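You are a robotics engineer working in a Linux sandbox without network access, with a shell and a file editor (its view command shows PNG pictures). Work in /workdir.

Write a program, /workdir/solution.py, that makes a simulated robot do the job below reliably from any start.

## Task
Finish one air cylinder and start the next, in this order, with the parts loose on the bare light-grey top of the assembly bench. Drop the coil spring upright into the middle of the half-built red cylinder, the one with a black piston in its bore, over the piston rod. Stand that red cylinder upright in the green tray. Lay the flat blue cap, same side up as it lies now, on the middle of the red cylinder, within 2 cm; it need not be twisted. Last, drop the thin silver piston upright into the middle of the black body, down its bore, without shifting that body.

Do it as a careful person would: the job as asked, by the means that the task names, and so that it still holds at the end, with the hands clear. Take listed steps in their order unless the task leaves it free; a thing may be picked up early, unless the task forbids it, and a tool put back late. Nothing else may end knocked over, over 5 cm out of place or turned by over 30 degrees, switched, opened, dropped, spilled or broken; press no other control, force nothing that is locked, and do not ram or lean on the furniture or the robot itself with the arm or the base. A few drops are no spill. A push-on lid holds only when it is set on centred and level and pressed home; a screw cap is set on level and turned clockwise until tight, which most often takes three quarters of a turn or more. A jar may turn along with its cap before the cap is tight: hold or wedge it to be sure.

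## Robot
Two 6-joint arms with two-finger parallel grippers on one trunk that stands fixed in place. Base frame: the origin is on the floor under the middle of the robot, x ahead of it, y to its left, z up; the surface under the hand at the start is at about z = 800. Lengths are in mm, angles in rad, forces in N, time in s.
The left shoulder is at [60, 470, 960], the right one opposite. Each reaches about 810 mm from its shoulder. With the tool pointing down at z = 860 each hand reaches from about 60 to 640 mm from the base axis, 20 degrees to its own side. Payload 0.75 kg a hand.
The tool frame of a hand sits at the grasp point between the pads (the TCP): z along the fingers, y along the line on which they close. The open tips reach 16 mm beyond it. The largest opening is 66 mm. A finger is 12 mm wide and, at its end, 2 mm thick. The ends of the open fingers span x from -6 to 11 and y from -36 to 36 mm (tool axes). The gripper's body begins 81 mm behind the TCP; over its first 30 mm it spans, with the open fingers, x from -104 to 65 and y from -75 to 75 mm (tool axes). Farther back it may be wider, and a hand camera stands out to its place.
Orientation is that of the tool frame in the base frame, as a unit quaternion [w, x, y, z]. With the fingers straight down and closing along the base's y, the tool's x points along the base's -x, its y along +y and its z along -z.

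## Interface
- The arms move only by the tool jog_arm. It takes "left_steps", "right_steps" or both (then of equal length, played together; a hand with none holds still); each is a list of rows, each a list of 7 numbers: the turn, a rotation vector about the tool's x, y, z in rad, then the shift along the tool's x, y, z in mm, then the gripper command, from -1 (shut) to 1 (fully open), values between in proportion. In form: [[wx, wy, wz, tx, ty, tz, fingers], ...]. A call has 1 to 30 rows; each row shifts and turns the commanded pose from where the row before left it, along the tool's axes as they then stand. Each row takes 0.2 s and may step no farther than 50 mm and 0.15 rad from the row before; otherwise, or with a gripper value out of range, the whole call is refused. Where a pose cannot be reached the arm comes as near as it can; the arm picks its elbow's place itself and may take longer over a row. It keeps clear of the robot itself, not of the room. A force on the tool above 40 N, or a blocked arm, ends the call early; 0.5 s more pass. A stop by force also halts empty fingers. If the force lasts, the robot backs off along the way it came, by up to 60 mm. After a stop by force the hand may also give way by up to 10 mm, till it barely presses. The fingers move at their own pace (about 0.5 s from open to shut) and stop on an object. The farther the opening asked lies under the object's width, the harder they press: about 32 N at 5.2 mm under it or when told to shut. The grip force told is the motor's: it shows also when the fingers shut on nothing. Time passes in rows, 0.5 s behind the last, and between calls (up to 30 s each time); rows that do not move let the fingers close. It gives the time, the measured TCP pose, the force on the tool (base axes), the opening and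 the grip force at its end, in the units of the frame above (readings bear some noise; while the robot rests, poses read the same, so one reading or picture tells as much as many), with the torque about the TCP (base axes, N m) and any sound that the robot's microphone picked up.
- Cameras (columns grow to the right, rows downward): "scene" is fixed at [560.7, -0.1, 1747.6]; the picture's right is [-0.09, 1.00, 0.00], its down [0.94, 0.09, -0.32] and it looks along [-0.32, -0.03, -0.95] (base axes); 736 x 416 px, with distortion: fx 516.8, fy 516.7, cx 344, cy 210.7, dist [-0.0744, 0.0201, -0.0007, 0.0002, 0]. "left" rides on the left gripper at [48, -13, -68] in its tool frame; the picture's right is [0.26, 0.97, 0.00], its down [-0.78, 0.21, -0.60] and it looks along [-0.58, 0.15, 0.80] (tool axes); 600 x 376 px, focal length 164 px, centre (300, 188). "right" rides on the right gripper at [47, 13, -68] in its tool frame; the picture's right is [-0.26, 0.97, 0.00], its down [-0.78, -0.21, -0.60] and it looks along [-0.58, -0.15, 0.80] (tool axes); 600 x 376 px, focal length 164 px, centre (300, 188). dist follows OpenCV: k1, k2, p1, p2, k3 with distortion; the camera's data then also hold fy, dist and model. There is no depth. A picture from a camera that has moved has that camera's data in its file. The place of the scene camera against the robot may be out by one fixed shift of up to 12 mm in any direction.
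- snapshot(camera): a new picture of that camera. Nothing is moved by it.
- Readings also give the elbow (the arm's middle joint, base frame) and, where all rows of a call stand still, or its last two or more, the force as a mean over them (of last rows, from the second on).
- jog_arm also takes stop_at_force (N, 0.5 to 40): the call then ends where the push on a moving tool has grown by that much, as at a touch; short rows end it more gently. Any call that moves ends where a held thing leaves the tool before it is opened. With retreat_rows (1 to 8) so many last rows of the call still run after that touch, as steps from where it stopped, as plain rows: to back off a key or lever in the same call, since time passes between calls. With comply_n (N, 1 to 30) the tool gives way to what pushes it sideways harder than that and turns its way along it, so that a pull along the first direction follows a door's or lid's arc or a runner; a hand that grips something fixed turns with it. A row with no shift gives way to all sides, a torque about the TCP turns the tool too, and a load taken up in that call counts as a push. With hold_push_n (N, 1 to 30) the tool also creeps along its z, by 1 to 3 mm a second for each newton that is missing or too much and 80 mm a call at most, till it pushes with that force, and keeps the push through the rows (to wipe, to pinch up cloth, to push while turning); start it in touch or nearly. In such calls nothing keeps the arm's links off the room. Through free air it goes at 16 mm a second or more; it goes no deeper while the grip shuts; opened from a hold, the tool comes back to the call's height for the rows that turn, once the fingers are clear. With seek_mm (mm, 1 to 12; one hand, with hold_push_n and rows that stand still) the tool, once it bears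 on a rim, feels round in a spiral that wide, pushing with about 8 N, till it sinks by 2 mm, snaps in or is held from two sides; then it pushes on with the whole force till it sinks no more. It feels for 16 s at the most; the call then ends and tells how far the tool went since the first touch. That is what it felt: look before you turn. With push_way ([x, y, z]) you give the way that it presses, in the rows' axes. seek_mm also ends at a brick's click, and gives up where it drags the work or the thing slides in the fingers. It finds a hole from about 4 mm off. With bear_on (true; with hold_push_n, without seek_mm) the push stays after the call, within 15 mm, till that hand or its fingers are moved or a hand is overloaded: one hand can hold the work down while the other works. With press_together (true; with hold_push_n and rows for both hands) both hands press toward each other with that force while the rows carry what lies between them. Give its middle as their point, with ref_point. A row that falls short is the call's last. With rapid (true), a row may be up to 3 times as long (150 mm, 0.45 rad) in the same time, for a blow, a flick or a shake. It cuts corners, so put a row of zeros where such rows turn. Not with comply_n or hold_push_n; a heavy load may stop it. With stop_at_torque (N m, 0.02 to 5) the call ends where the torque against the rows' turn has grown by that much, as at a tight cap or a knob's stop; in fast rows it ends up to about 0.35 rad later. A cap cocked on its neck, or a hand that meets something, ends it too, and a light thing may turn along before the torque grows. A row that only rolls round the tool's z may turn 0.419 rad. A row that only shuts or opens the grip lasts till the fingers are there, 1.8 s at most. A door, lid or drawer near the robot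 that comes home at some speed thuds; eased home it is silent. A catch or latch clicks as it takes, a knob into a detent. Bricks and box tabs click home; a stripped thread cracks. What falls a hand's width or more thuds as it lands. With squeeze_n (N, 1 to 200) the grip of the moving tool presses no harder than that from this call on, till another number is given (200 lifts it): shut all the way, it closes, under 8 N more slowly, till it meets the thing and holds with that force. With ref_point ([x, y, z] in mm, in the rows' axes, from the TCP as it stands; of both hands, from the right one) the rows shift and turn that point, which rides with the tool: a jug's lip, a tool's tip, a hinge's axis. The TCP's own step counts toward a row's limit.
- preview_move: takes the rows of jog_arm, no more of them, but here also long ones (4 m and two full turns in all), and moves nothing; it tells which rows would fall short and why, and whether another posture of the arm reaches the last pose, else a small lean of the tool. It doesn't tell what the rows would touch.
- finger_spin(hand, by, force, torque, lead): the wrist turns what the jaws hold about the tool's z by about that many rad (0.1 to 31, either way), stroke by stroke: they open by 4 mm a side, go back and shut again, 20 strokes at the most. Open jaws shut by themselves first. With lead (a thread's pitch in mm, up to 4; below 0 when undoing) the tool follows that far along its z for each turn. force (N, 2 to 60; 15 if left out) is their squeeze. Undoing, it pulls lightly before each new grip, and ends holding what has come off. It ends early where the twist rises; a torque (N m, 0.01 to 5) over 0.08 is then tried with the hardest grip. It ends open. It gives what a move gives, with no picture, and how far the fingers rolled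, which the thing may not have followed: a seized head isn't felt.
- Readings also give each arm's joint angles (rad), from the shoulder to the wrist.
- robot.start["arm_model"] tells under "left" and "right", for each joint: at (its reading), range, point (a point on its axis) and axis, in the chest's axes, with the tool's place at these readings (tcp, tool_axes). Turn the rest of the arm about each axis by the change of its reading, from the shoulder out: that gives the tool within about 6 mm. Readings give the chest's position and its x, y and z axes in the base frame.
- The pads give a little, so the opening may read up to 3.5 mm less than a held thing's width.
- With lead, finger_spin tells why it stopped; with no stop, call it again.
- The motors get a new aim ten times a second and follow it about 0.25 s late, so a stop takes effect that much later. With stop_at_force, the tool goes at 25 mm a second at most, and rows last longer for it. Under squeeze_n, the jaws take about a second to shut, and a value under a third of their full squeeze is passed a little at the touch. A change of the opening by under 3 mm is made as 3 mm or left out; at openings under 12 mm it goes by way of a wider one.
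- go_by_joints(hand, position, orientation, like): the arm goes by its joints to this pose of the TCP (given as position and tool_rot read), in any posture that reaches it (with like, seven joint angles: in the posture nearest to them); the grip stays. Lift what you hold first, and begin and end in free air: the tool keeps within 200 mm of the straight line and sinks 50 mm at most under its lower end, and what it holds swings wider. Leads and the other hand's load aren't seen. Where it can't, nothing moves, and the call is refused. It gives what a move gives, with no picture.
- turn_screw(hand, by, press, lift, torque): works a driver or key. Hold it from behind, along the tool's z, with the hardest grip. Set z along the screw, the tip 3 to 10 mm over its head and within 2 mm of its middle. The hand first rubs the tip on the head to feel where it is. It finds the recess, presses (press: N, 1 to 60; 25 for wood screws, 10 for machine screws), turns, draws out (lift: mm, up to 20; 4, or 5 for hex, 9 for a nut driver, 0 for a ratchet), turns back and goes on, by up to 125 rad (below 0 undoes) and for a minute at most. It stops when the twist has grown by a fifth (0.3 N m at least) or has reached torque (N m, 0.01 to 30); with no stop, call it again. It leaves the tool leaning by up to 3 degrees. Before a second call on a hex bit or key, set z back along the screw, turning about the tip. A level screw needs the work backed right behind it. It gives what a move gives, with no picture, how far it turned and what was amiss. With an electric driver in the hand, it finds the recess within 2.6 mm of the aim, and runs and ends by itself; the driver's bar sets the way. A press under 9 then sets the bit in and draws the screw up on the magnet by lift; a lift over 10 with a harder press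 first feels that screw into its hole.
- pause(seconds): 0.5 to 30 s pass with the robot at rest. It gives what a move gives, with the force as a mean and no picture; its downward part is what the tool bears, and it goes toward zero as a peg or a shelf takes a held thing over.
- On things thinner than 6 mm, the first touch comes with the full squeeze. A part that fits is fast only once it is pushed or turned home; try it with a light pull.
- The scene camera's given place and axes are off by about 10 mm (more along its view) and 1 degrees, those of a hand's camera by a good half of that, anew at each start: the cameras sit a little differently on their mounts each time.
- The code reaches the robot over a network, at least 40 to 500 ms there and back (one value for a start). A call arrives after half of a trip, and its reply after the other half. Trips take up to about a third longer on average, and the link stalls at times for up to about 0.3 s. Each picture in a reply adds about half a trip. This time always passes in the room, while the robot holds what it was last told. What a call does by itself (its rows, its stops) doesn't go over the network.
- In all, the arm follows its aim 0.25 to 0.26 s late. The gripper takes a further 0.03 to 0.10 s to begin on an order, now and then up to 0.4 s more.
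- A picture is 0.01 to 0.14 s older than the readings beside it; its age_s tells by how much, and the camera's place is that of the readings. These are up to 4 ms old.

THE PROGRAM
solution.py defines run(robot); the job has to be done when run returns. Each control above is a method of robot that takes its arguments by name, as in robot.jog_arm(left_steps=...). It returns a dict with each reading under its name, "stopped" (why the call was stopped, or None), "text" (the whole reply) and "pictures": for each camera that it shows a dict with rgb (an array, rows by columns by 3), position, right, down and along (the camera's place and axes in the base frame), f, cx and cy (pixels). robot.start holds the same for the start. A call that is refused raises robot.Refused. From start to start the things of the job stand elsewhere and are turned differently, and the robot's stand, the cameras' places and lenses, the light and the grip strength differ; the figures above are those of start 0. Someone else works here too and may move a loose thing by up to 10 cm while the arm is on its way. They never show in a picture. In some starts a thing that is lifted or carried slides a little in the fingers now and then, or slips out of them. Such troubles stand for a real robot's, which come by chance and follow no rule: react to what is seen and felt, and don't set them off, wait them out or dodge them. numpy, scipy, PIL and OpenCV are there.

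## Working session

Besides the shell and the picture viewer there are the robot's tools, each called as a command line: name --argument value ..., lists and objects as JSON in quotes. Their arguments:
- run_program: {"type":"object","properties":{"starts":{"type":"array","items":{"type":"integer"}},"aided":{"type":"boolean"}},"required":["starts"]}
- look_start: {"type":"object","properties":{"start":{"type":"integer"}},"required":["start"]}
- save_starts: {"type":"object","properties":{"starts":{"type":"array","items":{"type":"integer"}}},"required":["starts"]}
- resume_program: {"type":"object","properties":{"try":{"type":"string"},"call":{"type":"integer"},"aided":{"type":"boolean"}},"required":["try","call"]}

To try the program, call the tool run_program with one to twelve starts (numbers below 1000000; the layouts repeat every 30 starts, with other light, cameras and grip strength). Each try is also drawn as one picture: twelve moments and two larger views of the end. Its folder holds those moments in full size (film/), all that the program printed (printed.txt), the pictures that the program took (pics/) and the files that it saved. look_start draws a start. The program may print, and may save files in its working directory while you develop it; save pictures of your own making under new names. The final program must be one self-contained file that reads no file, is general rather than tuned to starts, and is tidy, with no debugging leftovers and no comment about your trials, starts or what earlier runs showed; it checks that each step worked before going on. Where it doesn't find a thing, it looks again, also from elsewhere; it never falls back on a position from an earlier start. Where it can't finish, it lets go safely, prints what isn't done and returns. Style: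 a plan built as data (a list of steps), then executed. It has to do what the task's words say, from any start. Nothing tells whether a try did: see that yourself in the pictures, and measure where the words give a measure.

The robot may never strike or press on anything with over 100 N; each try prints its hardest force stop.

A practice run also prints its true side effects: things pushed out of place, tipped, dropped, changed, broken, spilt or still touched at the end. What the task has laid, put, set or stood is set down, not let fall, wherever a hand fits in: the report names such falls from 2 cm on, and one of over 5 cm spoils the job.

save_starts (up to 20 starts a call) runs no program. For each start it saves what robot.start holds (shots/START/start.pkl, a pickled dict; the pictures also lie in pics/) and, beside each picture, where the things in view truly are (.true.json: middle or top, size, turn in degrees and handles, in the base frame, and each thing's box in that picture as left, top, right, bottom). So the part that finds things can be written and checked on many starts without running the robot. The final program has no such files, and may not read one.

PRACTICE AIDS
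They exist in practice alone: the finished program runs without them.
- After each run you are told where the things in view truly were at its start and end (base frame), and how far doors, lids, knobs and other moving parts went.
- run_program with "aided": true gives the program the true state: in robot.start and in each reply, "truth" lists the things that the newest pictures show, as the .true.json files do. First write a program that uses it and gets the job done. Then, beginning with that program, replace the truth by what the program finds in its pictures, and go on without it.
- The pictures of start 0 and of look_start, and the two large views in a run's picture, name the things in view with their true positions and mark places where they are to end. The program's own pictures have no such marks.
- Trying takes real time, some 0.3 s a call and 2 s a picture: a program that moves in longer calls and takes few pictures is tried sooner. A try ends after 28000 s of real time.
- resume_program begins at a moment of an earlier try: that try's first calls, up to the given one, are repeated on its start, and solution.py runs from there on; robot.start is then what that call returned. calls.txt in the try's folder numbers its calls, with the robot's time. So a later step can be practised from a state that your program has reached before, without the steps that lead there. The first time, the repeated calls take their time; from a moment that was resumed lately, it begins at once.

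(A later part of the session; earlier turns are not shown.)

run_program --starts '[114,115,116,117,118,119,120,121,122,123,124,125]'

```text
start 114: the program ran to its end; ended at 404 s after 268 calls; force stops 0; side effects: none; picture: runs/029_start114/film.png
truly, at the start (base frame, mm): coil spring middle [550.0, 23.0, 807.0], turned -56.0 degrees; half-built cylinder middle [386.0, -23.0, 812.0], turned -90.0 degrees; finished tray top [483.0, -295.0, 803.0], turned 30.0 degrees; dispensed cylinder cap middle [324.0, -229.0, 804.0], turned 121.0 degrees; thin piston middle [319.0, 62.0, 810.0], turned 2.0 degrees; narrow-bore cylinder body middle [424.0, 103.0, 811.0], turned -44.0 degrees; finished tray middle [483.0, -295.0, 807.0], turned 30.0 degrees; gauge lever middle [707.0, -323.0, 940.0], turned to -0.0 degrees (shut 0.0, open 55.0); wide piston middle [386.0, -23.0, 813.0], turned -105.0 degrees; wide-bore cylinder body middle [748.0, 515.0, 981.0], turned -78.0 degrees; gauge foot middle [758.0, -357.0, 848.0], slid to -0.0 (shut 0.0, open 58.0)
truly, at the end (base frame, mm): half-built cylinder middle [480.0, -295.0, 816.0], turned -123.0 degrees; finished tray top [483.0, -295.0, 803.0], turned 30.0 degrees; dispensed cylinder cap middle [480.0, -295.0, 830.0], turned 100.0 degrees; thin piston middle [425.0, 103.0, 813.0], turned 13.0 degrees; narrow-bore cylinder body middle [424.0, 103.0, 811.0], turned -45.0 degrees; finished tray middle [483.0, -295.0, 807.0], turned 30.0 degrees
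truly, parts that move: gauge lever turns from 0 (shut) to 55 (open) degrees: -0 at the start, -0 to -0 on the way, -0 at the end; gauge foot slides from 0 (shut) to 58 (open) mm: -0 at the start, -0 to -0 on the way, -0 at the end; right plug front thumb screw turns from 0 (shut) to 270 (open) degrees: 0 at the start, 0 to 0 on the way, 0 at the end; right plug rear thumb screw turns from 0 (shut) to 270 (open) degrees: 0 at the start, 0 to 0 on the way, 0 at the end; leak tester guard turns from 0 (shut) to 100 (open) degrees: 0 at the start, 0 to 0 on the way, 0 at the end; spring shuttle slides from 0 (shut) to 76 (open) mm: 0 at the start, 0 to 0 on the way, 0 at the end

start 115: the program ran to its end; ended at 315 s after 250 calls; force stops 0; side effects: none; picture: runs/029_start115/film.png
truly, at the start (base frame, mm): coil spring middle [388.0, -102.0, 807.0], turned -76.0 degrees; half-built cylinder middle [475.0, -187.0, 812.0], turned -90.0 degrees; finished tray top [485.0, -433.0, 803.0], turned -76.0 degrees; dispensed cylinder cap middle [304.0, -372.0, 804.0], turned -68.0 degrees; thin piston middle [382.0, 44.0, 810.0], turned -174.0 degrees; narrow-bore cylinder body middle [442.0, -84.0, 811.0], turned 46.0 degrees; finished tray middle [485.0, -433.0, 807.0], turned -76.0 degrees; gauge lever middle [657.0, -372.0, 940.0], turned to -0.0 degrees (shut 0.0, open 55.0); wide-bore cylinder body middle [697.0, 465.0, 981.0], turned -78.0 degrees; wide piston middle [475.0, -187.0, 813.0], turned -105.0 degrees; workpiece pallet middle [755.0, 498.0, 954.0], turned -90.0 degrees; gauge foot middle [708.0, -407.0, 848.0], slid to -0.0 (shut 0.0, open 58.0); leak tester guard middle [716.0, -530.0, 867.0], turned to 0.0 degrees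 (shut 0.0, open 100.0); left plug front thumb screw middle [684.0, 267.0, 860.0], turned to 0.0 degrees (shut 0.0, open 270.0)
truly, at the end (base frame, mm): coil spring middle [486.0, -430.0, 819.0], turned -119.0 degrees; half-built cylinder middle [487.0, -430.0, 816.0], turned -116.0 degrees; finished tray top [485.0, -433.0, 803.0], turned -76.0 degrees; dispensed cylinder cap middle [487.0, -430.0, 830.0], turned -70.0 degrees; thin piston middle [442.0, -83.0, 813.0], turned 170.0 degrees; narrow-bore cylinder body middle [442.0, -83.0, 811.0], turned 46.0 degrees; wide piston middle [486.0, -430.0, 817.0], turned -135.0 degrees; finished tray middle [485.0, -433.0, 807.0], turned -76.0 degrees; gauge lever middle [657.0, -372.0, 940.0], turned to -0.0 degrees (shut 0.0, open 55.0)
truly, parts that move: gauge lever turns from 0 (shut) to 55 (open) degrees: -0 at the start, -0 to -0 on the way, -0 at the end; gauge foot slides from 0 (shut) to 58 (open) mm: -0 at the start, -0 to -0 on the way, -0 at the end; leak tester guard turns from 0 (shut) to 100 (open) degrees: 0 at the start, 0 to 0 on the way, 0 at the end; left plug front thumb screw turns from 0 (shut) to 270 (open) degrees: 0 at the start, 0 to 0 on the way, 0 at the end; right plug front thumb screw turns from 0 (shut) to 270 (open) degrees: 0 at the start, 0 to 0 on the way, 0 at the end; right plug rear thumb screw turns from 0 (shut) to 270 (open) degrees: 0 at the start, 0 to 0 on the way, 0 at the end; spring shuttle slides from 0 (shut) to 76 (open) mm: 0 at the start, 0 to 0 on the way, 0 at the end; cap feed key slides from 0 (shut) to 3 (open) mm: -0 at the start, -0 to -0 on the way, -0 at the end

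start 116: the program ran to its end; ended at 334 s after 267 calls; force stops 0; side effects: none; picture: runs/029_start116/film.png
truly, at the start (base frame, mm): coil spring middle [483.0, -113.0, 807.0], turned 58.0 degrees; half-built cylinder middle [475.0, -158.0, 812.0], turned -90.0 degrees; finished tray top [507.0, -442.0, 803.0], turned -125.0 degrees; dispensed cylinder cap middle [331.0, -214.0, 804.0], turned -178.0 degrees; thin piston middle [430.0, -58.0, 810.0], turned -157.0 degrees; narrow-bore cylinder body middle [439.0, 97.0, 811.0], turned 91.0 degrees; gauge lever middle [657.0, -322.0, 940.0], turned to -0.0 degrees (shut 0.0, open 55.0); finished tray middle [507.0, -442.0, 807.0], turned -125.0 degrees; wide piston middle [475.0, -158.0, 813.0], turned -105.0 degrees; gauge zero key middle [710.0, -367.0, 961.0], slid to -0.0 (shut 0.0, open 3.0); gauge foot middle [708.0, -357.0, 848.0], slid to -0.0 (shut 0.0, open 58.0); leak tester guard middle [716.0, -480.0, 867.0], turned to 0.0 degrees (shut 0.0, open 100.0)
truly, at the end (base frame, mm): half-built cylinder middle [507.0, -440.0, 816.0], turned -124.0 degrees; finished tray top [507.0, -442.0, 803.0], turned -125.0 degrees; dispensed cylinder cap middle [507.0, -440.0, 830.0], turned 141.0 degrees; thin piston middle [439.0, 97.0, 813.0], turned -145.0 degrees; narrow-bore cylinder body middle [439.0, 97.0, 811.0], turned 92.0 degrees; finished tray middle [507.0, -442.0, 807.0], turned -125.0 degrees; gauge lever middle [657.0, -322.0, 940.0], turned to -0.0 degrees (shut 0.0, open 55.0)
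truly, parts that move: gauge lever turns from 0 (shut) to 55 (open) degrees: -0 at the start, -0 to -0 on the way, -0 at the end; gauge zero key slides from 0 (shut) to 3 (open) mm: -0 at the start, -0 to -0 on the way, -0 at the end; gauge foot slides from 0 (shut) to 58 (open) mm: -0 at the start, -0 to -0 on the way, -0 at the end; leak tester guard turns from 0 (shut) to 100 (open) degrees: 0 at the start, 0 to 0 on the way, 0 at the end; test key slides from 0 (shut) to 3 (open) mm: -0 at the start, -0 to -0 on the way, -0 at the end; parts scale tare button slides from 0 (shut) to 2 (open) mm: -0 at the start, -0 to -0 on the way, -0 at the end
While trying to drop the thin piston into the black body: the black part was not at its place.

start 117: the program ran to its end; ended at 329 s after 253 calls; force stops 0; side effects: none; picture: runs/029_start117/film.png
truly, at the start (base frame, mm): coil spring middle [508.0, 49.0, 807.0], turned -24.0 degrees; half-built cylinder middle [475.0, -1.0, 812.0], turned -90.0 degrees; finished tray top [448.0, -248.0, 803.0], turned 76.0 degrees; dispensed cylinder cap middle [347.0, -39.0, 804.0], turned -125.0 degrees; thin piston middle [465.0, 71.0, 810.0], turned -21.0 degrees; narrow-bore cylinder body middle [511.0, 165.0, 811.0], turned 148.0 degrees; wide piston middle [475.0, -1.0, 813.0], turned -105.0 degrees; finished tray middle [448.0, -248.0, 807.0], turned 76.0 degrees; left signal plug middle [707.0, 267.0, 851.0], turned -90.0 degrees
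truly, at the end (base frame, mm): half-built cylinder middle [448.0, -249.0, 816.0], turned -106.0 degrees; finished tray top [448.0, -248.0, 803.0], turned 76.0 degrees; dispensed cylinder cap middle [448.0, -249.0, 830.0], turned -156.0 degrees; thin piston middle [511.0, 165.0, 813.0], turned -13.0 degrees; narrow-bore cylinder body middle [511.0, 165.0, 811.0], turned 148.0 degrees; finished tray middle [448.0, -248.0, 807.0], turned 76.0 degrees; gauge lever middle [657.0, -373.0, 940.0], turned to -0.0 degrees (shut 0.0, open 55.0)
truly, parts that move: gauge lever turns from 0 (shut) to 55 (open) degrees: -0 at the start, -0 to -0 on the way, -0 at the end; right plug rear thumb screw turns from 0 (shut) to 270 (open) degrees: 0 at the start, 0 to 0 on the way, 0 at the end; right plug front thumb screw turns from 0 (shut) to 270 (open) degrees: 0 at the start, 0 to 0 on the way, 0 at the end; gauge zero key slides from 0 (shut) to 3 (open) mm: -0 at the start, -0 to -0 on the way, -0 at the end; gauge foot slides from 0 (shut) to 58 (open) mm: -0 at the start, -0 to -0 on the way, -0 at the end; leak tester guard turns from 0 (shut) to 100 (open) degrees: 0 at the start, 0 to 0 on the way, 0 at the end; test key slides from 0 (shut) to 3 (open) mm: -0 at the start, -0 to -0 on the way, -0 at the end

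start 118: the program ran to its end; ended at 370 s after 268 calls; force stops 0; side effects: none; picture: runs/029_start118/film.png
truly, at the start (base frame, mm): coil spring middle [455.0, 182.0, 807.0], turned -180.0 degrees; half-built cylinder middle [525.0, 151.0, 812.0], turned -90.0 degrees; finished tray top [584.0, -71.0, 803.0], turned -94.0 degrees; dispensed cylinder cap middle [354.0, 115.0, 804.0], turned -13.0 degrees; thin piston middle [449.0, 327.0, 810.0], turned -101.0 degrees; narrow-bore cylinder body middle [614.0, 277.0, 811.0], turned -97.0 degrees; finished tray middle [584.0, -71.0, 807.0], turned -94.0 degrees; wide piston middle [525.0, 151.0, 813.0], turned -105.0 degrees; wide-bore cylinder body middle [748.0, 515.0, 981.0], turned -78.0 degrees; left signal plug middle [757.0, 317.0, 851.0], turned -90.0 degrees; right signal plug middle [757.0, -38.0, 851.0], turned -90.0 degrees; left signal cable middle [790.0, 351.0, 858.0]; gauge lever middle [707.0, -323.0, 940.0], turned to -0.0 degrees (shut 0.0, open 55.0)
truly, at the end (base frame, mm): half-built cylinder middle [590.0, -28.0, 816.0], turned -99.0 degrees; finished tray top [583.0, -71.0, 803.0], turned -94.0 degrees; dispensed cylinder cap middle [590.0, -28.0, 830.0], turned -27.0 degrees; thin piston middle [614.0, 277.0, 813.0], turned -104.0 degrees; narrow-bore cylinder body middle [614.0, 277.0, 811.0], turned -97.0 degrees
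truly, parts that move: gauge lever turns from 0 (shut) to 55 (open) degrees: -0 at the start, -0 to -0 on the way, -0 at the end; right plug front thumb screw turns from 0 (shut) to 270 (open) degrees: 0 at the start, 0 to 0 on the way, 0 at the end; right plug rear thumb screw turns from 0 (shut) to 270 (open) degrees: 0 at the start, 0 to 0 on the way, 0 at the end; gauge foot slides from 0 (shut) to 58 (open) mm: -0 at the start, -0 to -0 on the way, -0 at the end; leak tester guard turns from 0 (shut) to 100 (open) degrees: 0 at the start, 0 to 0 on the way, 0 at the end; spring shuttle slides from 0 (shut) to 76 (open) mm: 0 at the start, 0 to 0 on the way, 0 at the end; right clamp knob turns from 0 (shut) to 90 (open) degrees: 0 at the start, 0 to 0 on the way, 0 at the end; coupler strap slides from 0 (shut) to 8 (open) mm: 0 at the start, 0 to 0 on the way, 0 at the end

start 119: the program ran to its end; ended at 324 s after 251 calls; force stops 0; side effects: none; picture: runs/029_start119/film.png
truly, at the start (base frame, mm): coil spring middle [540.0, -162.0, 807.0], turned -17.0 degrees; half-built cylinder middle [475.0, -123.0, 812.0], turned -90.0 degrees; finished tray top [471.0, -416.0, 803.0], turned -110.0 degrees; dispensed cylinder cap middle [308.0, -150.0, 804.0], turned -67.0 degrees; thin piston middle [371.0, 79.0, 810.0], turned -69.0 degrees; narrow-bore cylinder body middle [483.0, 73.0, 811.0], turned -173.0 degrees; finished tray middle [471.0, -416.0, 807.0], turned -110.0 degrees; wide piston middle [475.0, -123.0, 813.0], turned -105.0 degrees; gauge lever middle [657.0, -323.0, 940.0], turned to -0.0 degrees (shut 0.0, open 55.0); gauge zero key middle [710.0, -367.0, 961.0], slid to -0.0 (shut 0.0, open 3.0); right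 plug front thumb screw middle [684.0, -38.0, 860.0], turned to 0.0 degrees (shut 0.0, open 270.0); gauge foot middle [708.0, -357.0, 848.0], slid to -0.0 (shut 0.0, open 58.0); right signal plug middle [707.0, -38.0, 851.0], turned -90.0 degrees; right signal cable middle [741.0, -11.0, 862.0]; leak tester guard middle [716.0, -480.0, 867.0], turned to 0.0 degrees (shut 0.0, open 100.0); test key middle [706.0, -540.0, 845.0], slid to -0.0 (shut 0.0, open 3.0)
truly, at the end (base frame, mm): half-built cylinder middle [474.0, -416.0, 816.0], turned -123.0 degrees; finished tray top [471.0, -416.0, 803.0], turned -110.0 degrees; dispensed cylinder cap middle [474.0, -416.0, 830.0], turned -112.0 degrees; thin piston middle [484.0, 72.0, 813.0], turned -61.0 degrees; narrow-bore cylinder body middle [484.0, 72.0, 811.0], turned -173.0 degrees; finished tray middle [471.0, -416.0, 807.0], turned -110.0 degrees; gauge lever middle [657.0, -323.0, 940.0], turned to -0.0 degrees (shut 0.0, open 55.0)
truly, parts that move: gauge lever turns from 0 (shut) to 55 (open) degrees: -0 at the start, -0 to -0 on the way, -0 at the end; gauge zero key slides from 0 (shut) to 3 (open) mm: -0 at the start, -0 to -0 on the way, -0 at the end; right plug front thumb screw turns from 0 (shut) to 270 (open) degrees: 0 at the start, 0 to 0 on the way, 0 at the end; gauge foot slides from 0 (shut) to 58 (open) mm: -0 at the start, -0 to -0 on the way, -0 at the end; leak tester guard turns from 0 (shut) to 100 (open) degrees: 0 at the start, 0 to 0 on the way, 0 at the end; test key slides from 0 (shut) to 3 (open) mm: -0 at the start, -0 to -0 on the way, -0 at the end; left plug front thumb screw turns from 0 (shut) to 270 (open) degrees: 0 at the start, 0 to 0 on the way, 0 at the end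; right plug rear thumb screw turns from 0 (shut) to 270 (open) degrees: 0 at the start, 0 to 0 on the way, 0 at the end

start 120: the program ran to its end; ended at 338 s after 265 calls; force stops 0; side effects: none; picture: runs/029_start120/film.png
truly, at the start (base frame, mm): half-built cylinder middle [475.0, 50.0, 812.0], turned -90.0 degrees; finished tray top [448.0, -218.0, 803.0], turned 133.0 degrees; dispensed cylinder cap middle [299.0, 30.0, 804.0], turned 59.0 degrees; thin piston middle [282.0, 207.0, 810.0], turned -44.0 degrees; narrow-bore cylinder body middle [501.0, 213.0, 811.0], turned 100.0 degrees; wide piston middle [475.0, 50.0, 813.0], turned -105.0 degrees; finished tray middle [448.0, -218.0, 807.0], turned 133.0 degrees
truly, at the end (base frame, mm): half-built cylinder middle [450.0, -216.0, 816.0], turned -114.0 degrees; finished tray top [448.0, -218.0, 803.0], turned 133.0 degrees; dispensed cylinder cap middle [450.0, -216.0, 830.0], turned 28.0 degrees; thin piston middle [500.0, 214.0, 813.0], turned 24.0 degrees; narrow-bore cylinder body middle [501.0, 213.0, 811.0], turned 100.0 degrees; finished tray middle [448.0, -218.0, 807.0], turned 133.0 degrees
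truly, parts that move: left plug rear thumb screw turns from 0 (shut) to 270 (open) degrees: 0 at the start, 0 to 0 on the way, 0 at the end; right plug front thumb screw turns from 0 (shut) to 270 (open) degrees: 0 at the start, 0 to 0 on the way, 0 at the end; right plug rear thumb screw turns from 0 (shut) to 270 (open) degrees: 0 at the start, 0 to 0 on the way, 0 at the end
While trying to drop the thin piston into the black body: the piston part was not at its place.
While trying to drop the thin piston into the black body: the piston part was not at its place.

start 121: the program ran to its end; ended at 335 s after 270 calls; force stops 0; side effects: none; picture: runs/029_start121/film.png
truly, at the start (base frame, mm): coil spring middle [587.0, 287.0, 807.0], turned -75.0 degrees; half-built cylinder middle [475.0, 188.0, 812.0], turned -90.0 degrees; finished tray top [437.0, 22.0, 803.0], turned -3.0 degrees; dispensed cylinder cap middle [290.0, 146.0, 804.0], turned 42.0 degrees; thin piston middle [344.0, 320.0, 810.0], turned 112.0 degrees; narrow-bore cylinder body middle [428.0, 393.0, 811.0], turned 157.0 degrees; finished tray middle [437.0, 22.0, 807.0], turned -3.0 degrees; wide piston middle [475.0, 188.0, 813.0], turned -105.0 degrees; left plug front thumb screw middle [684.0, 367.0, 860.0], turned to 0.0 degrees (shut 0.0, open 270.0); wide-bore cylinder body middle [698.0, 565.0, 981.0], turned -78.0 degrees; left signal plug middle [707.0, 367.0, 851.0], turned -90.0 degrees; left plug rear thumb screw middle [730.0, 367.0, 860.0], turned to 0.0 degrees (shut 0.0, open 270.0); left signal cable middle [740.0, 401.0, 858.0]; right signal plug middle [707.0, 12.0, 851.0], turned -90.0 degrees
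truly, at the end (base frame, mm): half-built cylinder middle [434.0, 23.0, 816.0], turned -106.0 degrees; finished tray top [437.0, 22.0, 803.0], turned -3.0 degrees; dispensed cylinder cap middle [434.0, 23.0, 830.0], turned 43.0 degrees; thin piston middle [427.0, 393.0, 813.0], turned 126.0 degrees; narrow-bore cylinder body middle [428.0, 393.0, 811.0], turned 157.0 degrees
truly, parts that move: left plug front thumb screw turns from 0 (shut) to 270 (open) degrees: 0 at the start, 0 to 0 on the way, 0 at the end; left plug rear thumb screw turns from 0 (shut) to 270 (open) degrees: 0 at the start, 0 to 0 on the way, 0 at the end; gauge lever turns from 0 (shut) to 55 (open) degrees: -0 at the start, -0 to -0 on the way, -0 at the end; right plug front thumb screw turns from 0 (shut) to 270 (open) degrees: 0 at the start, 0 to 0 on the way, 0 at the end; right plug rear thumb screw turns from 0 (shut) to 270 (open) degrees: 0 at the start, 0 to 0 on the way, 0 at the end; gauge foot slides from 0 (shut) to 58 (open) mm: -0 at the start, -0 to -0 on the way, -0 at the end

start 122: the program ran to its end; ended at 295 s after 255 calls; force stops 0; side effects: none; picture: runs/029_start122/film.png
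truly, at the start (base frame, mm): coil spring middle [530.0, -171.0, 807.0], turned 82.0 degrees; half-built cylinder middle [475.0, -161.0, 812.0], turned -90.0 degrees; finished tray top [525.0, -468.0, 803.0], turned -108.0 degrees; dispensed cylinder cap middle [492.0, -224.0, 804.0], turned -10.0 degrees; thin piston middle [365.0, 42.0, 810.0], turned -88.0 degrees; narrow-bore cylinder body middle [519.0, -33.0, 811.0], turned -33.0 degrees; wide piston middle [475.0, -161.0, 813.0], turned -105.0 degrees; gauge lever middle [657.0, -372.0, 940.0], turned to -0.0 degrees (shut 0.0, open 55.0); finished tray middle [525.0, -468.0, 807.0], turned -108.0 degrees; gauge zero key middle [710.0, -417.0, 961.0], slid to -0.0 (shut 0.0, open 3.0); right signal plug middle [707.0, -88.0, 851.0], turned -90.0 degrees; right signal cable middle [741.0, -61.0, 862.0]; left plug front thumb screw middle [684.0, 267.0, 860.0], turned to 0.0 degrees (shut 0.0, open 270.0); gauge foot middle [708.0, -407.0, 848.0], slid to -0.0 (shut 0.0, open 58.0); left signal plug middle [707.0, 267.0, 851.0], turned -90.0 degrees
truly, at the end (base frame, mm): coil spring middle [527.0, -466.0, 819.0], turned 47.0 degrees; half-built cylinder middle [528.0, -468.0, 816.0], turned -128.0 degrees; finished tray top [525.0, -468.0, 803.0], turned -108.0 degrees; dispensed cylinder cap middle [528.0, -468.0, 830.0], turned -37.0 degrees; thin piston middle [520.0, -33.0, 813.0], turned -99.0 degrees; narrow-bore cylinder body middle [519.0, -33.0, 811.0], turned -33.0 degrees; wide piston middle [528.0, -467.0, 817.0], turned -143.0 degrees; finished tray middle [525.0, -468.0, 807.0], turned -108.0 degrees; gauge lever middle [657.0, -372.0, 940.0], turned to -0.0 degrees (shut 0.0, open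 55.0)
truly, parts that move: gauge lever turns from 0 (shut) to 55 (open) degrees: -0 at the start, -0 to -0 on the way, -0 at the end; gauge zero key slides from 0 (shut) to 3 (open) mm: -0 at the start, -0 to -0 on the way, -0 at the end; left plug front thumb screw turns from 0 (shut) to 270 (open) degrees: 0 at the start, 0 to 0 on the way, 0 at the end; gauge foot slides from 0 (shut) to 58 (open) mm: -0 at the start, -0 to -0 on the way, -0 at the end; left plug rear thumb screw turns from 0 (shut) to 270 (open) degrees: 0 at the start, 0 to 0 on the way, 0 at the end; right plug front thumb screw turns from 0 (shut) to 270 (open) degrees: 0 at the start, 0 to 0 on the way, 0 at the end; leak tester guard turns from 0 (shut) to 100 (open) degrees: 0 at the start, 0 to 0 on the way, 0 at the end; test key slides from 0 (shut) to 3 (open) mm: -0 at the start, -0 to -0 on the way, -0 at the end

start 123: the program ran to its end; ended at 328 s after 260 calls; force stops 0; side effects: none; picture: runs/029_start123/film.png
truly, at the start (base frame, mm): coil spring middle [503.0, 410.0, 807.0], turned -150.0 degrees; half-built cylinder middle [425.0, 205.0, 812.0], turned -90.0 degrees; finished tray top [432.0, -31.0, 803.0], turned -2.0 degrees; dispensed cylinder cap middle [278.0, 143.0, 804.0], turned -123.0 degrees; thin piston middle [367.0, 208.0, 810.0], turned 160.0 degrees; narrow-bore cylinder body middle [397.0, 411.0, 811.0], turned -35.0 degrees; finished tray middle [432.0, -31.0, 807.0], turned -2.0 degrees; wide piston middle [425.0, 205.0, 813.0], turned -105.0 degrees; left plug front thumb screw middle [634.0, 367.0, 860.0], turned to 0.0 degrees (shut 0.0, open 270.0); right signal plug middle [657.0, 12.0, 851.0], turned -90.0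 degrees; left signal plug middle [657.0, 367.0, 851.0], turned -90.0 degrees; wide-bore cylinder body middle [648.0, 565.0, 981.0], turned -78.0 degrees; right signal cable middle [691.0, 39.0, 862.0]; left signal cable middle [690.0, 401.0, 858.0]
truly, at the end (base frame, mm): half-built cylinder middle [423.0, -27.0, 816.0], turned -102.0 degrees; finished tray top [432.0, -31.0, 803.0], turned -2.0 degrees; dispensed cylinder cap middle [423.0, -27.0, 830.0], turned -89.0 degrees; thin piston middle [397.0, 411.0, 813.0], turned -169.0 degrees; narrow-bore cylinder body middle [397.0, 411.0, 811.0], turned -35.0 degrees; wide-bore cylinder body middle [648.0, 565.0, 981.0], turned -78.0 degrees
truly, parts that move: left plug front thumb screw turns from 0 (shut) to 270 (open) degrees: 0 at the start, 0 to 0 on the way, 0 at the end; right plug front thumb screw turns from 0 (shut) to 270 (open) degrees: 0 at the start, 0 to 0 on the way, 0 at the end; left clamp knob turns from 0 (shut) to 90 (open) degrees: 0 at the start, 0 to 0 on the way, 0 at the end; spring shuttle slides from 0 (shut) to 76 (open) mm: 0 at the start, 0 to 0 on the way, 0 at the end
While trying to drop the thin piston into the black body: the piston part was not at its place.

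start 124: the program ran to its end; ended at 371 s after 265 calls; force stops 0; side effects: none; picture: runs/029_start124/film.png
truly, at the start (base frame, mm): coil spring middle [354.0, 223.0, 807.0], turned -18.0 degrees; half-built cylinder middle [425.0, 212.0, 812.0], turned -90.0 degrees; finished tray top [417.0, -19.0, 803.0], turned 18.0 degrees; dispensed cylinder cap middle [262.0, 226.0, 804.0], turned 111.0 degrees; thin piston middle [215.0, 385.0, 810.0], turned -73.0 degrees; narrow-bore cylinder body middle [352.0, 398.0, 811.0], turned 158.0 degrees; finished tray middle [417.0, -19.0, 807.0], turned 18.0 degrees; wide piston middle [425.0, 212.0, 813.0], turned -105.0 degrees; wide-bore cylinder body middle [648.0, 565.0, 981.0], turned -78.0 degrees; left plug front thumb screw middle [634.0, 367.0, 860.0], turned to 0.0 degrees (shut 0.0, open 270.0); right signal plug middle [657.0, 12.0, 851.0], turned -90.0 degrees; left signal plug middle [657.0, 367.0, 851.0], turned -90.0 degrees; right signal cable middle [691.0, 39.0, 862.0]; left signal cable middle [690.0, 401.0, 858.0]; workpiece pallet middle [705.0, 598.0, 954.0], turned -90.0 degrees
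truly, at the end (base frame, mm): half-built cylinder middle [409.0, -27.0, 816.0], turned -108.0 degrees; finished tray top [417.0, -19.0, 803.0], turned 18.0 degrees; dispensed cylinder cap middle [409.0, -27.0, 830.0], turned -24.0 degrees; thin piston middle [353.0, 398.0, 813.0], turned 119.0 degrees; narrow-bore cylinder body middle [352.0, 398.0, 811.0], turned 159.0 degrees; gauge lever middle [607.0, -273.0, 940.0], turned to -0.0 degrees (shut 0.0, open 55.0)
truly, parts that move: left plug front thumb screw turns from 0 (shut) to 270 (open) degrees: 0 at the start, 0 to 0 on the way, 0 at the end; gauge lever turns from 0 (shut) to 55 (open) degrees: -0 at the start, -0 to -0 on the way, -0 at the end; gauge foot slides from 0 (shut) to 58 (open) mm: -0 at the start, -0 to -0 on the way, -0 at the end; leak tester guard turns from 0 (shut) to 100 (open) degrees: 0 at the start, 0 to 0 on the way, 0 at the end; right plug front thumb screw turns from 0 (shut) to 270 (open) degrees: 0 at the start, 0 to 0 on the way, 0 at the end
While trying to drop the thin piston into the black body: the piston part was not at its place.

start 125: the program ran to its end; ended at 324 s after 278 calls; force stops 0; side effects: none; picture: runs/029_start125/film.png
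truly, at the start (base frame, mm): coil spring middle [334.0, 45.0, 807.0], turned 127.0 degrees; half-built cylinder middle [360.0, -23.0, 812.0], turned -90.0 degrees; finished tray top [455.0, -339.0, 803.0], turned 23.0 degrees; dispensed cylinder cap middle [290.0, -127.0, 804.0], turned 61.0 degrees; thin piston middle [263.0, -57.0, 810.0], turned -4.0 degrees; narrow-bore cylinder body middle [418.0, 143.0, 811.0], turned -48.0 degrees; wide piston middle [360.0, -23.0, 813.0], turned -105.0 degrees; finished tray middle [455.0, -339.0, 807.0], turned 23.0 degrees; gauge lever middle [657.0, -322.0, 940.0], turned to -0.0 degrees (shut 0.0, open 55.0); gauge zero key middle [710.0, -367.0, 961.0], slid to -0.0 (shut 0.0, open 3.0); gauge foot middle [708.0, -357.0, 848.0], slid to -0.0 (shut 0.0, open 58.0); leak tester guard middle [716.0, -480.0, 867.0], turned to 0.0 degrees (shut 0.0, open 100.0); right plug front thumb screw middle [684.0, -38.0, 860.0], turned to 0.0 degrees (shut 0.0, open 270.0); right signal plug middle [707.0, -38.0, 851.0], turned -90.0 degrees; test key middle [706.0, -540.0, 845.0], slid to -0.0 (shut 0.0, open 3.0); right signal cable middle [741.0, -11.0, 862.0]
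truly, at the end (base frame, mm): half-built cylinder middle [456.0, -341.0, 816.0], turned -129.0 degrees; finished tray top [455.0, -339.0, 803.0], turned 23.0 degrees; dispensed cylinder cap middle [456.0, -341.0, 830.0], turned 11.0 degrees; thin piston middle [418.0, 142.0, 813.0], turned -4.0 degrees; narrow-bore cylinder body middle [419.0, 142.0, 811.0], turned -48.0 degrees; finished tray middle [455.0, -339.0, 807.0], turned 23.0 degrees; gauge lever middle [657.0, -322.0, 940.0], turned to -0.0 degrees (shut 0.0, open 55.0)
truly, parts that move: gauge lever turns from 0 (shut) to 55 (open) degrees: -0 at the start, -0 to -0 on the way, -0 at the end; gauge zero key slides from 0 (shut) to 3 (open) mm: -0 at the start, -0 to -0 on the way, -0 at the end; gauge foot slides from 0 (shut) to 58 (open) mm: -0 at the start, -0 to -0 on the way, -0 at the end; leak tester guard turns from 0 (shut) to 100 (open) degrees: 0 at the start, 0 to 0 on the way, 0 at the end; right plug front thumb screw turns from 0 (shut) to 270 (open) degrees: 0 at the start, 0 to 0 on the way, 0 at the end; test key slides from 0 (shut) to 3 (open) mm: -0 at the start, -0 to -0 on the way, -0 at the end; cap feed key slides from 0 (shut) to 3 (open) mm: -0 at the start, -0 to -0 on the way, -0 at the end; spring feed key slides from 0 (shut) to 3 (open) mm: -0 at the start, -0 to -0 on the way, -0 at the end
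```

```bash
cd /workdir/dev; ls ../runs/029_start114 ../runs/029_start114/pics | head -50; cat > sp.py <<'EOF'
import sys, glob, cv2, numpy as np
tiles = []
for run in sorted(sum((glob.glob(f"../runs/{r}_start*") for r in sys.argv[1:]), [])):
    best = None
    for f in sorted(glob.glob(run + "/pics/*.png")):
        if "scene" in f: continue
        im = cv2.imread(f); b, g, r = np.moveaxis(cv2.blur(im, (3, 3)).astype(float) / 255, -1, 0)
        red = ((r > 1.5 * g) & (r > 1.3 * b) & (r > 0.15)).astype(np.uint8)
        n, lab, st, cen = cv2.connectedComponentsWithStats(red)
        if n < 2: continue
        k = 1 + st[1:, 4].argmax(); x, y, w, h, a = st[k]
        green = (g * g > 1.3 * r * b) & (g > 1.15 * r) & (g > 0.95 * b) & (g > 0.12)
        ring = cv2.dilate((lab == k).astype(np.uint8), np.ones((21, 21))) > (lab == k)
        if green[ring].mean() > 0.25 and (best is None or a > best[0]):
            best = a, f, im, x + w // 2, y + h // 2
    a, f, im, cx, cy = best
    t = cv2.resize(cv2.getRectSubPix(im, (80, 80), (float(cx), float(cy))), (280, 280), interpolation=cv2.INTER_CUBIC)
    t = (255 * (t / 255.) ** 0.7).astype(np.uint8)
    cv2.putText(t, run.split("start")[-1] + " " + f.split("/")[-1][:3], (4, 18), 0, 0.6, (255, 255, 255), 2)
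    tiles.append(t)
while len(tiles) % 4: tiles.append(tiles[0] * 0)
cv2.imwrite("spring_check.png", np.vstack([np.hstack(tiles[i:i + 4]) for i in range(0, len(tiles), 4)]))
EOF
python sp.py 029
```

```text
../runs/029_start114:
calls.txt
film
film.png
pics
printed.txt
solution.py

../runs/029_start114/pics:
000_left.json
000_left.png
000_right.json
000_right.png
000_scene.json
000_scene.png
013_left.json
013_left.png
015_left.json
015_left.png
018_left.json
018_left.png
020_left.json
020_left.png
023_left.json
023_left.png
025_left.json
025_left.png
032_right.json
032_right.png
035_right.json
035_right.png
037_right.json
037_right.png
040_right.json
040_right.png
047_left.json
047_left.png
052_left.json
052_left.png
059_left.json
059_left.png
076_left.json
076_left.png
088_left.json
088_left.png
099_left.json
099_left.png
112_left.json
112_left.png
119_right.json
```

View /workdir/runs/029_start120/film.png

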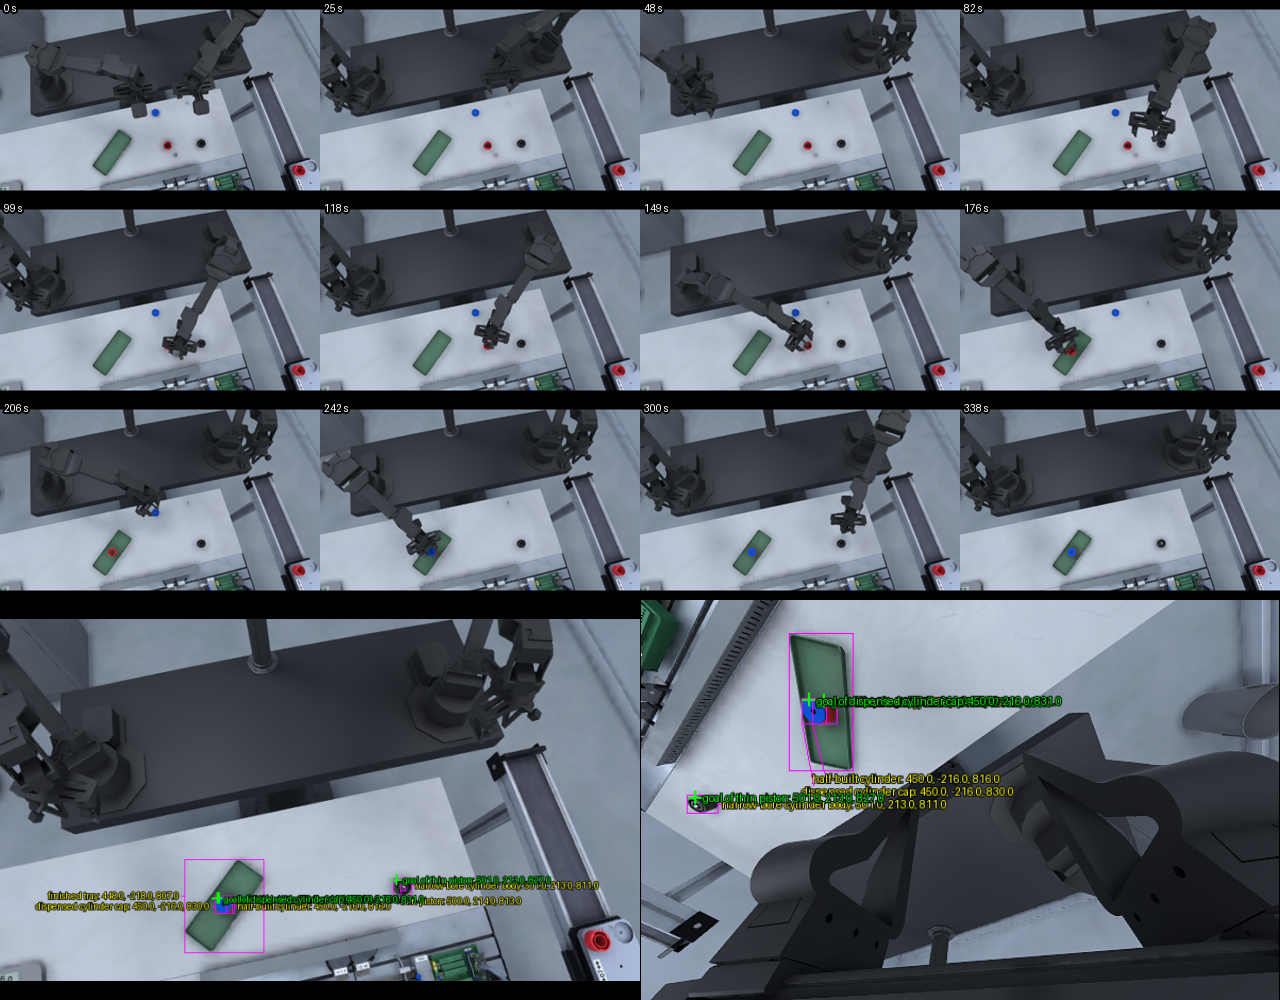

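View /workdir/dev/spring_check.png

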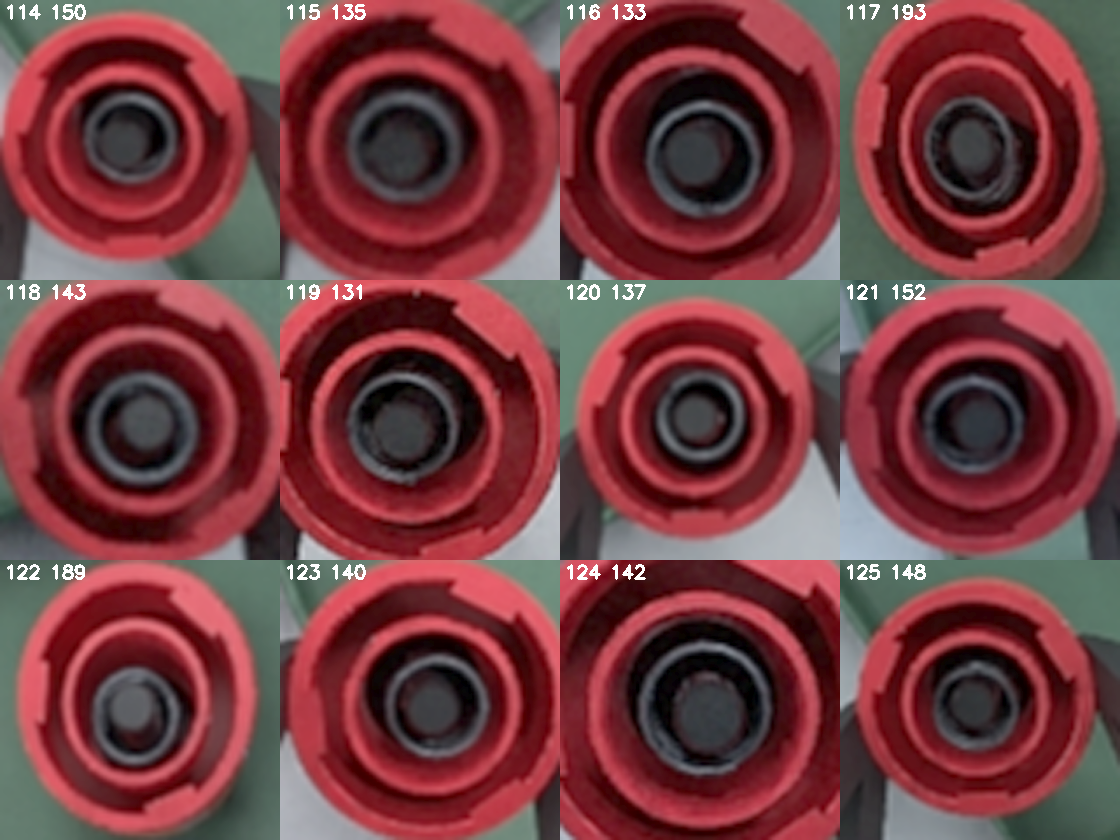

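```bash
cd /workdir; md5sum solution.py runs/029_start114/solution.py; tail -n 3 runs/029_*/printed.txt
```

```text
638e6112136303c6f62330ea2a6daab4  solution.py
638e6112136303c6f62330ea2a6daab4  runs/029_start114/solution.py
==> runs/029_start114/printed.txt <==

==> runs/029_start115/printed.txt <==

==> runs/029_start116/printed.txt <==
While trying to drop the thin piston into the black body: the black part was not at its place.

==> runs/029_start117/printed.txt <==

==> runs/029_start118/printed.txt <==

==> runs/029_start119/printed.txt <==

==> runs/029_start120/printed.txt <==
While trying to drop the thin piston into the black body: the piston part was not at its place.
While trying to drop the thin piston into the black body: the piston part was not at its place.

==> runs/029_start121/printed.txt <==

==> runs/029_start122/printed.txt <==

==> runs/029_start123/printed.txt <==
While trying to drop the thin piston into the black body: the piston part was not at its place.

==> runs/029_start124/printed.txt <==
While trying to drop the thin piston into the black body: the piston part was not at its place.

==> runs/029_start125/printed.txt <==
```

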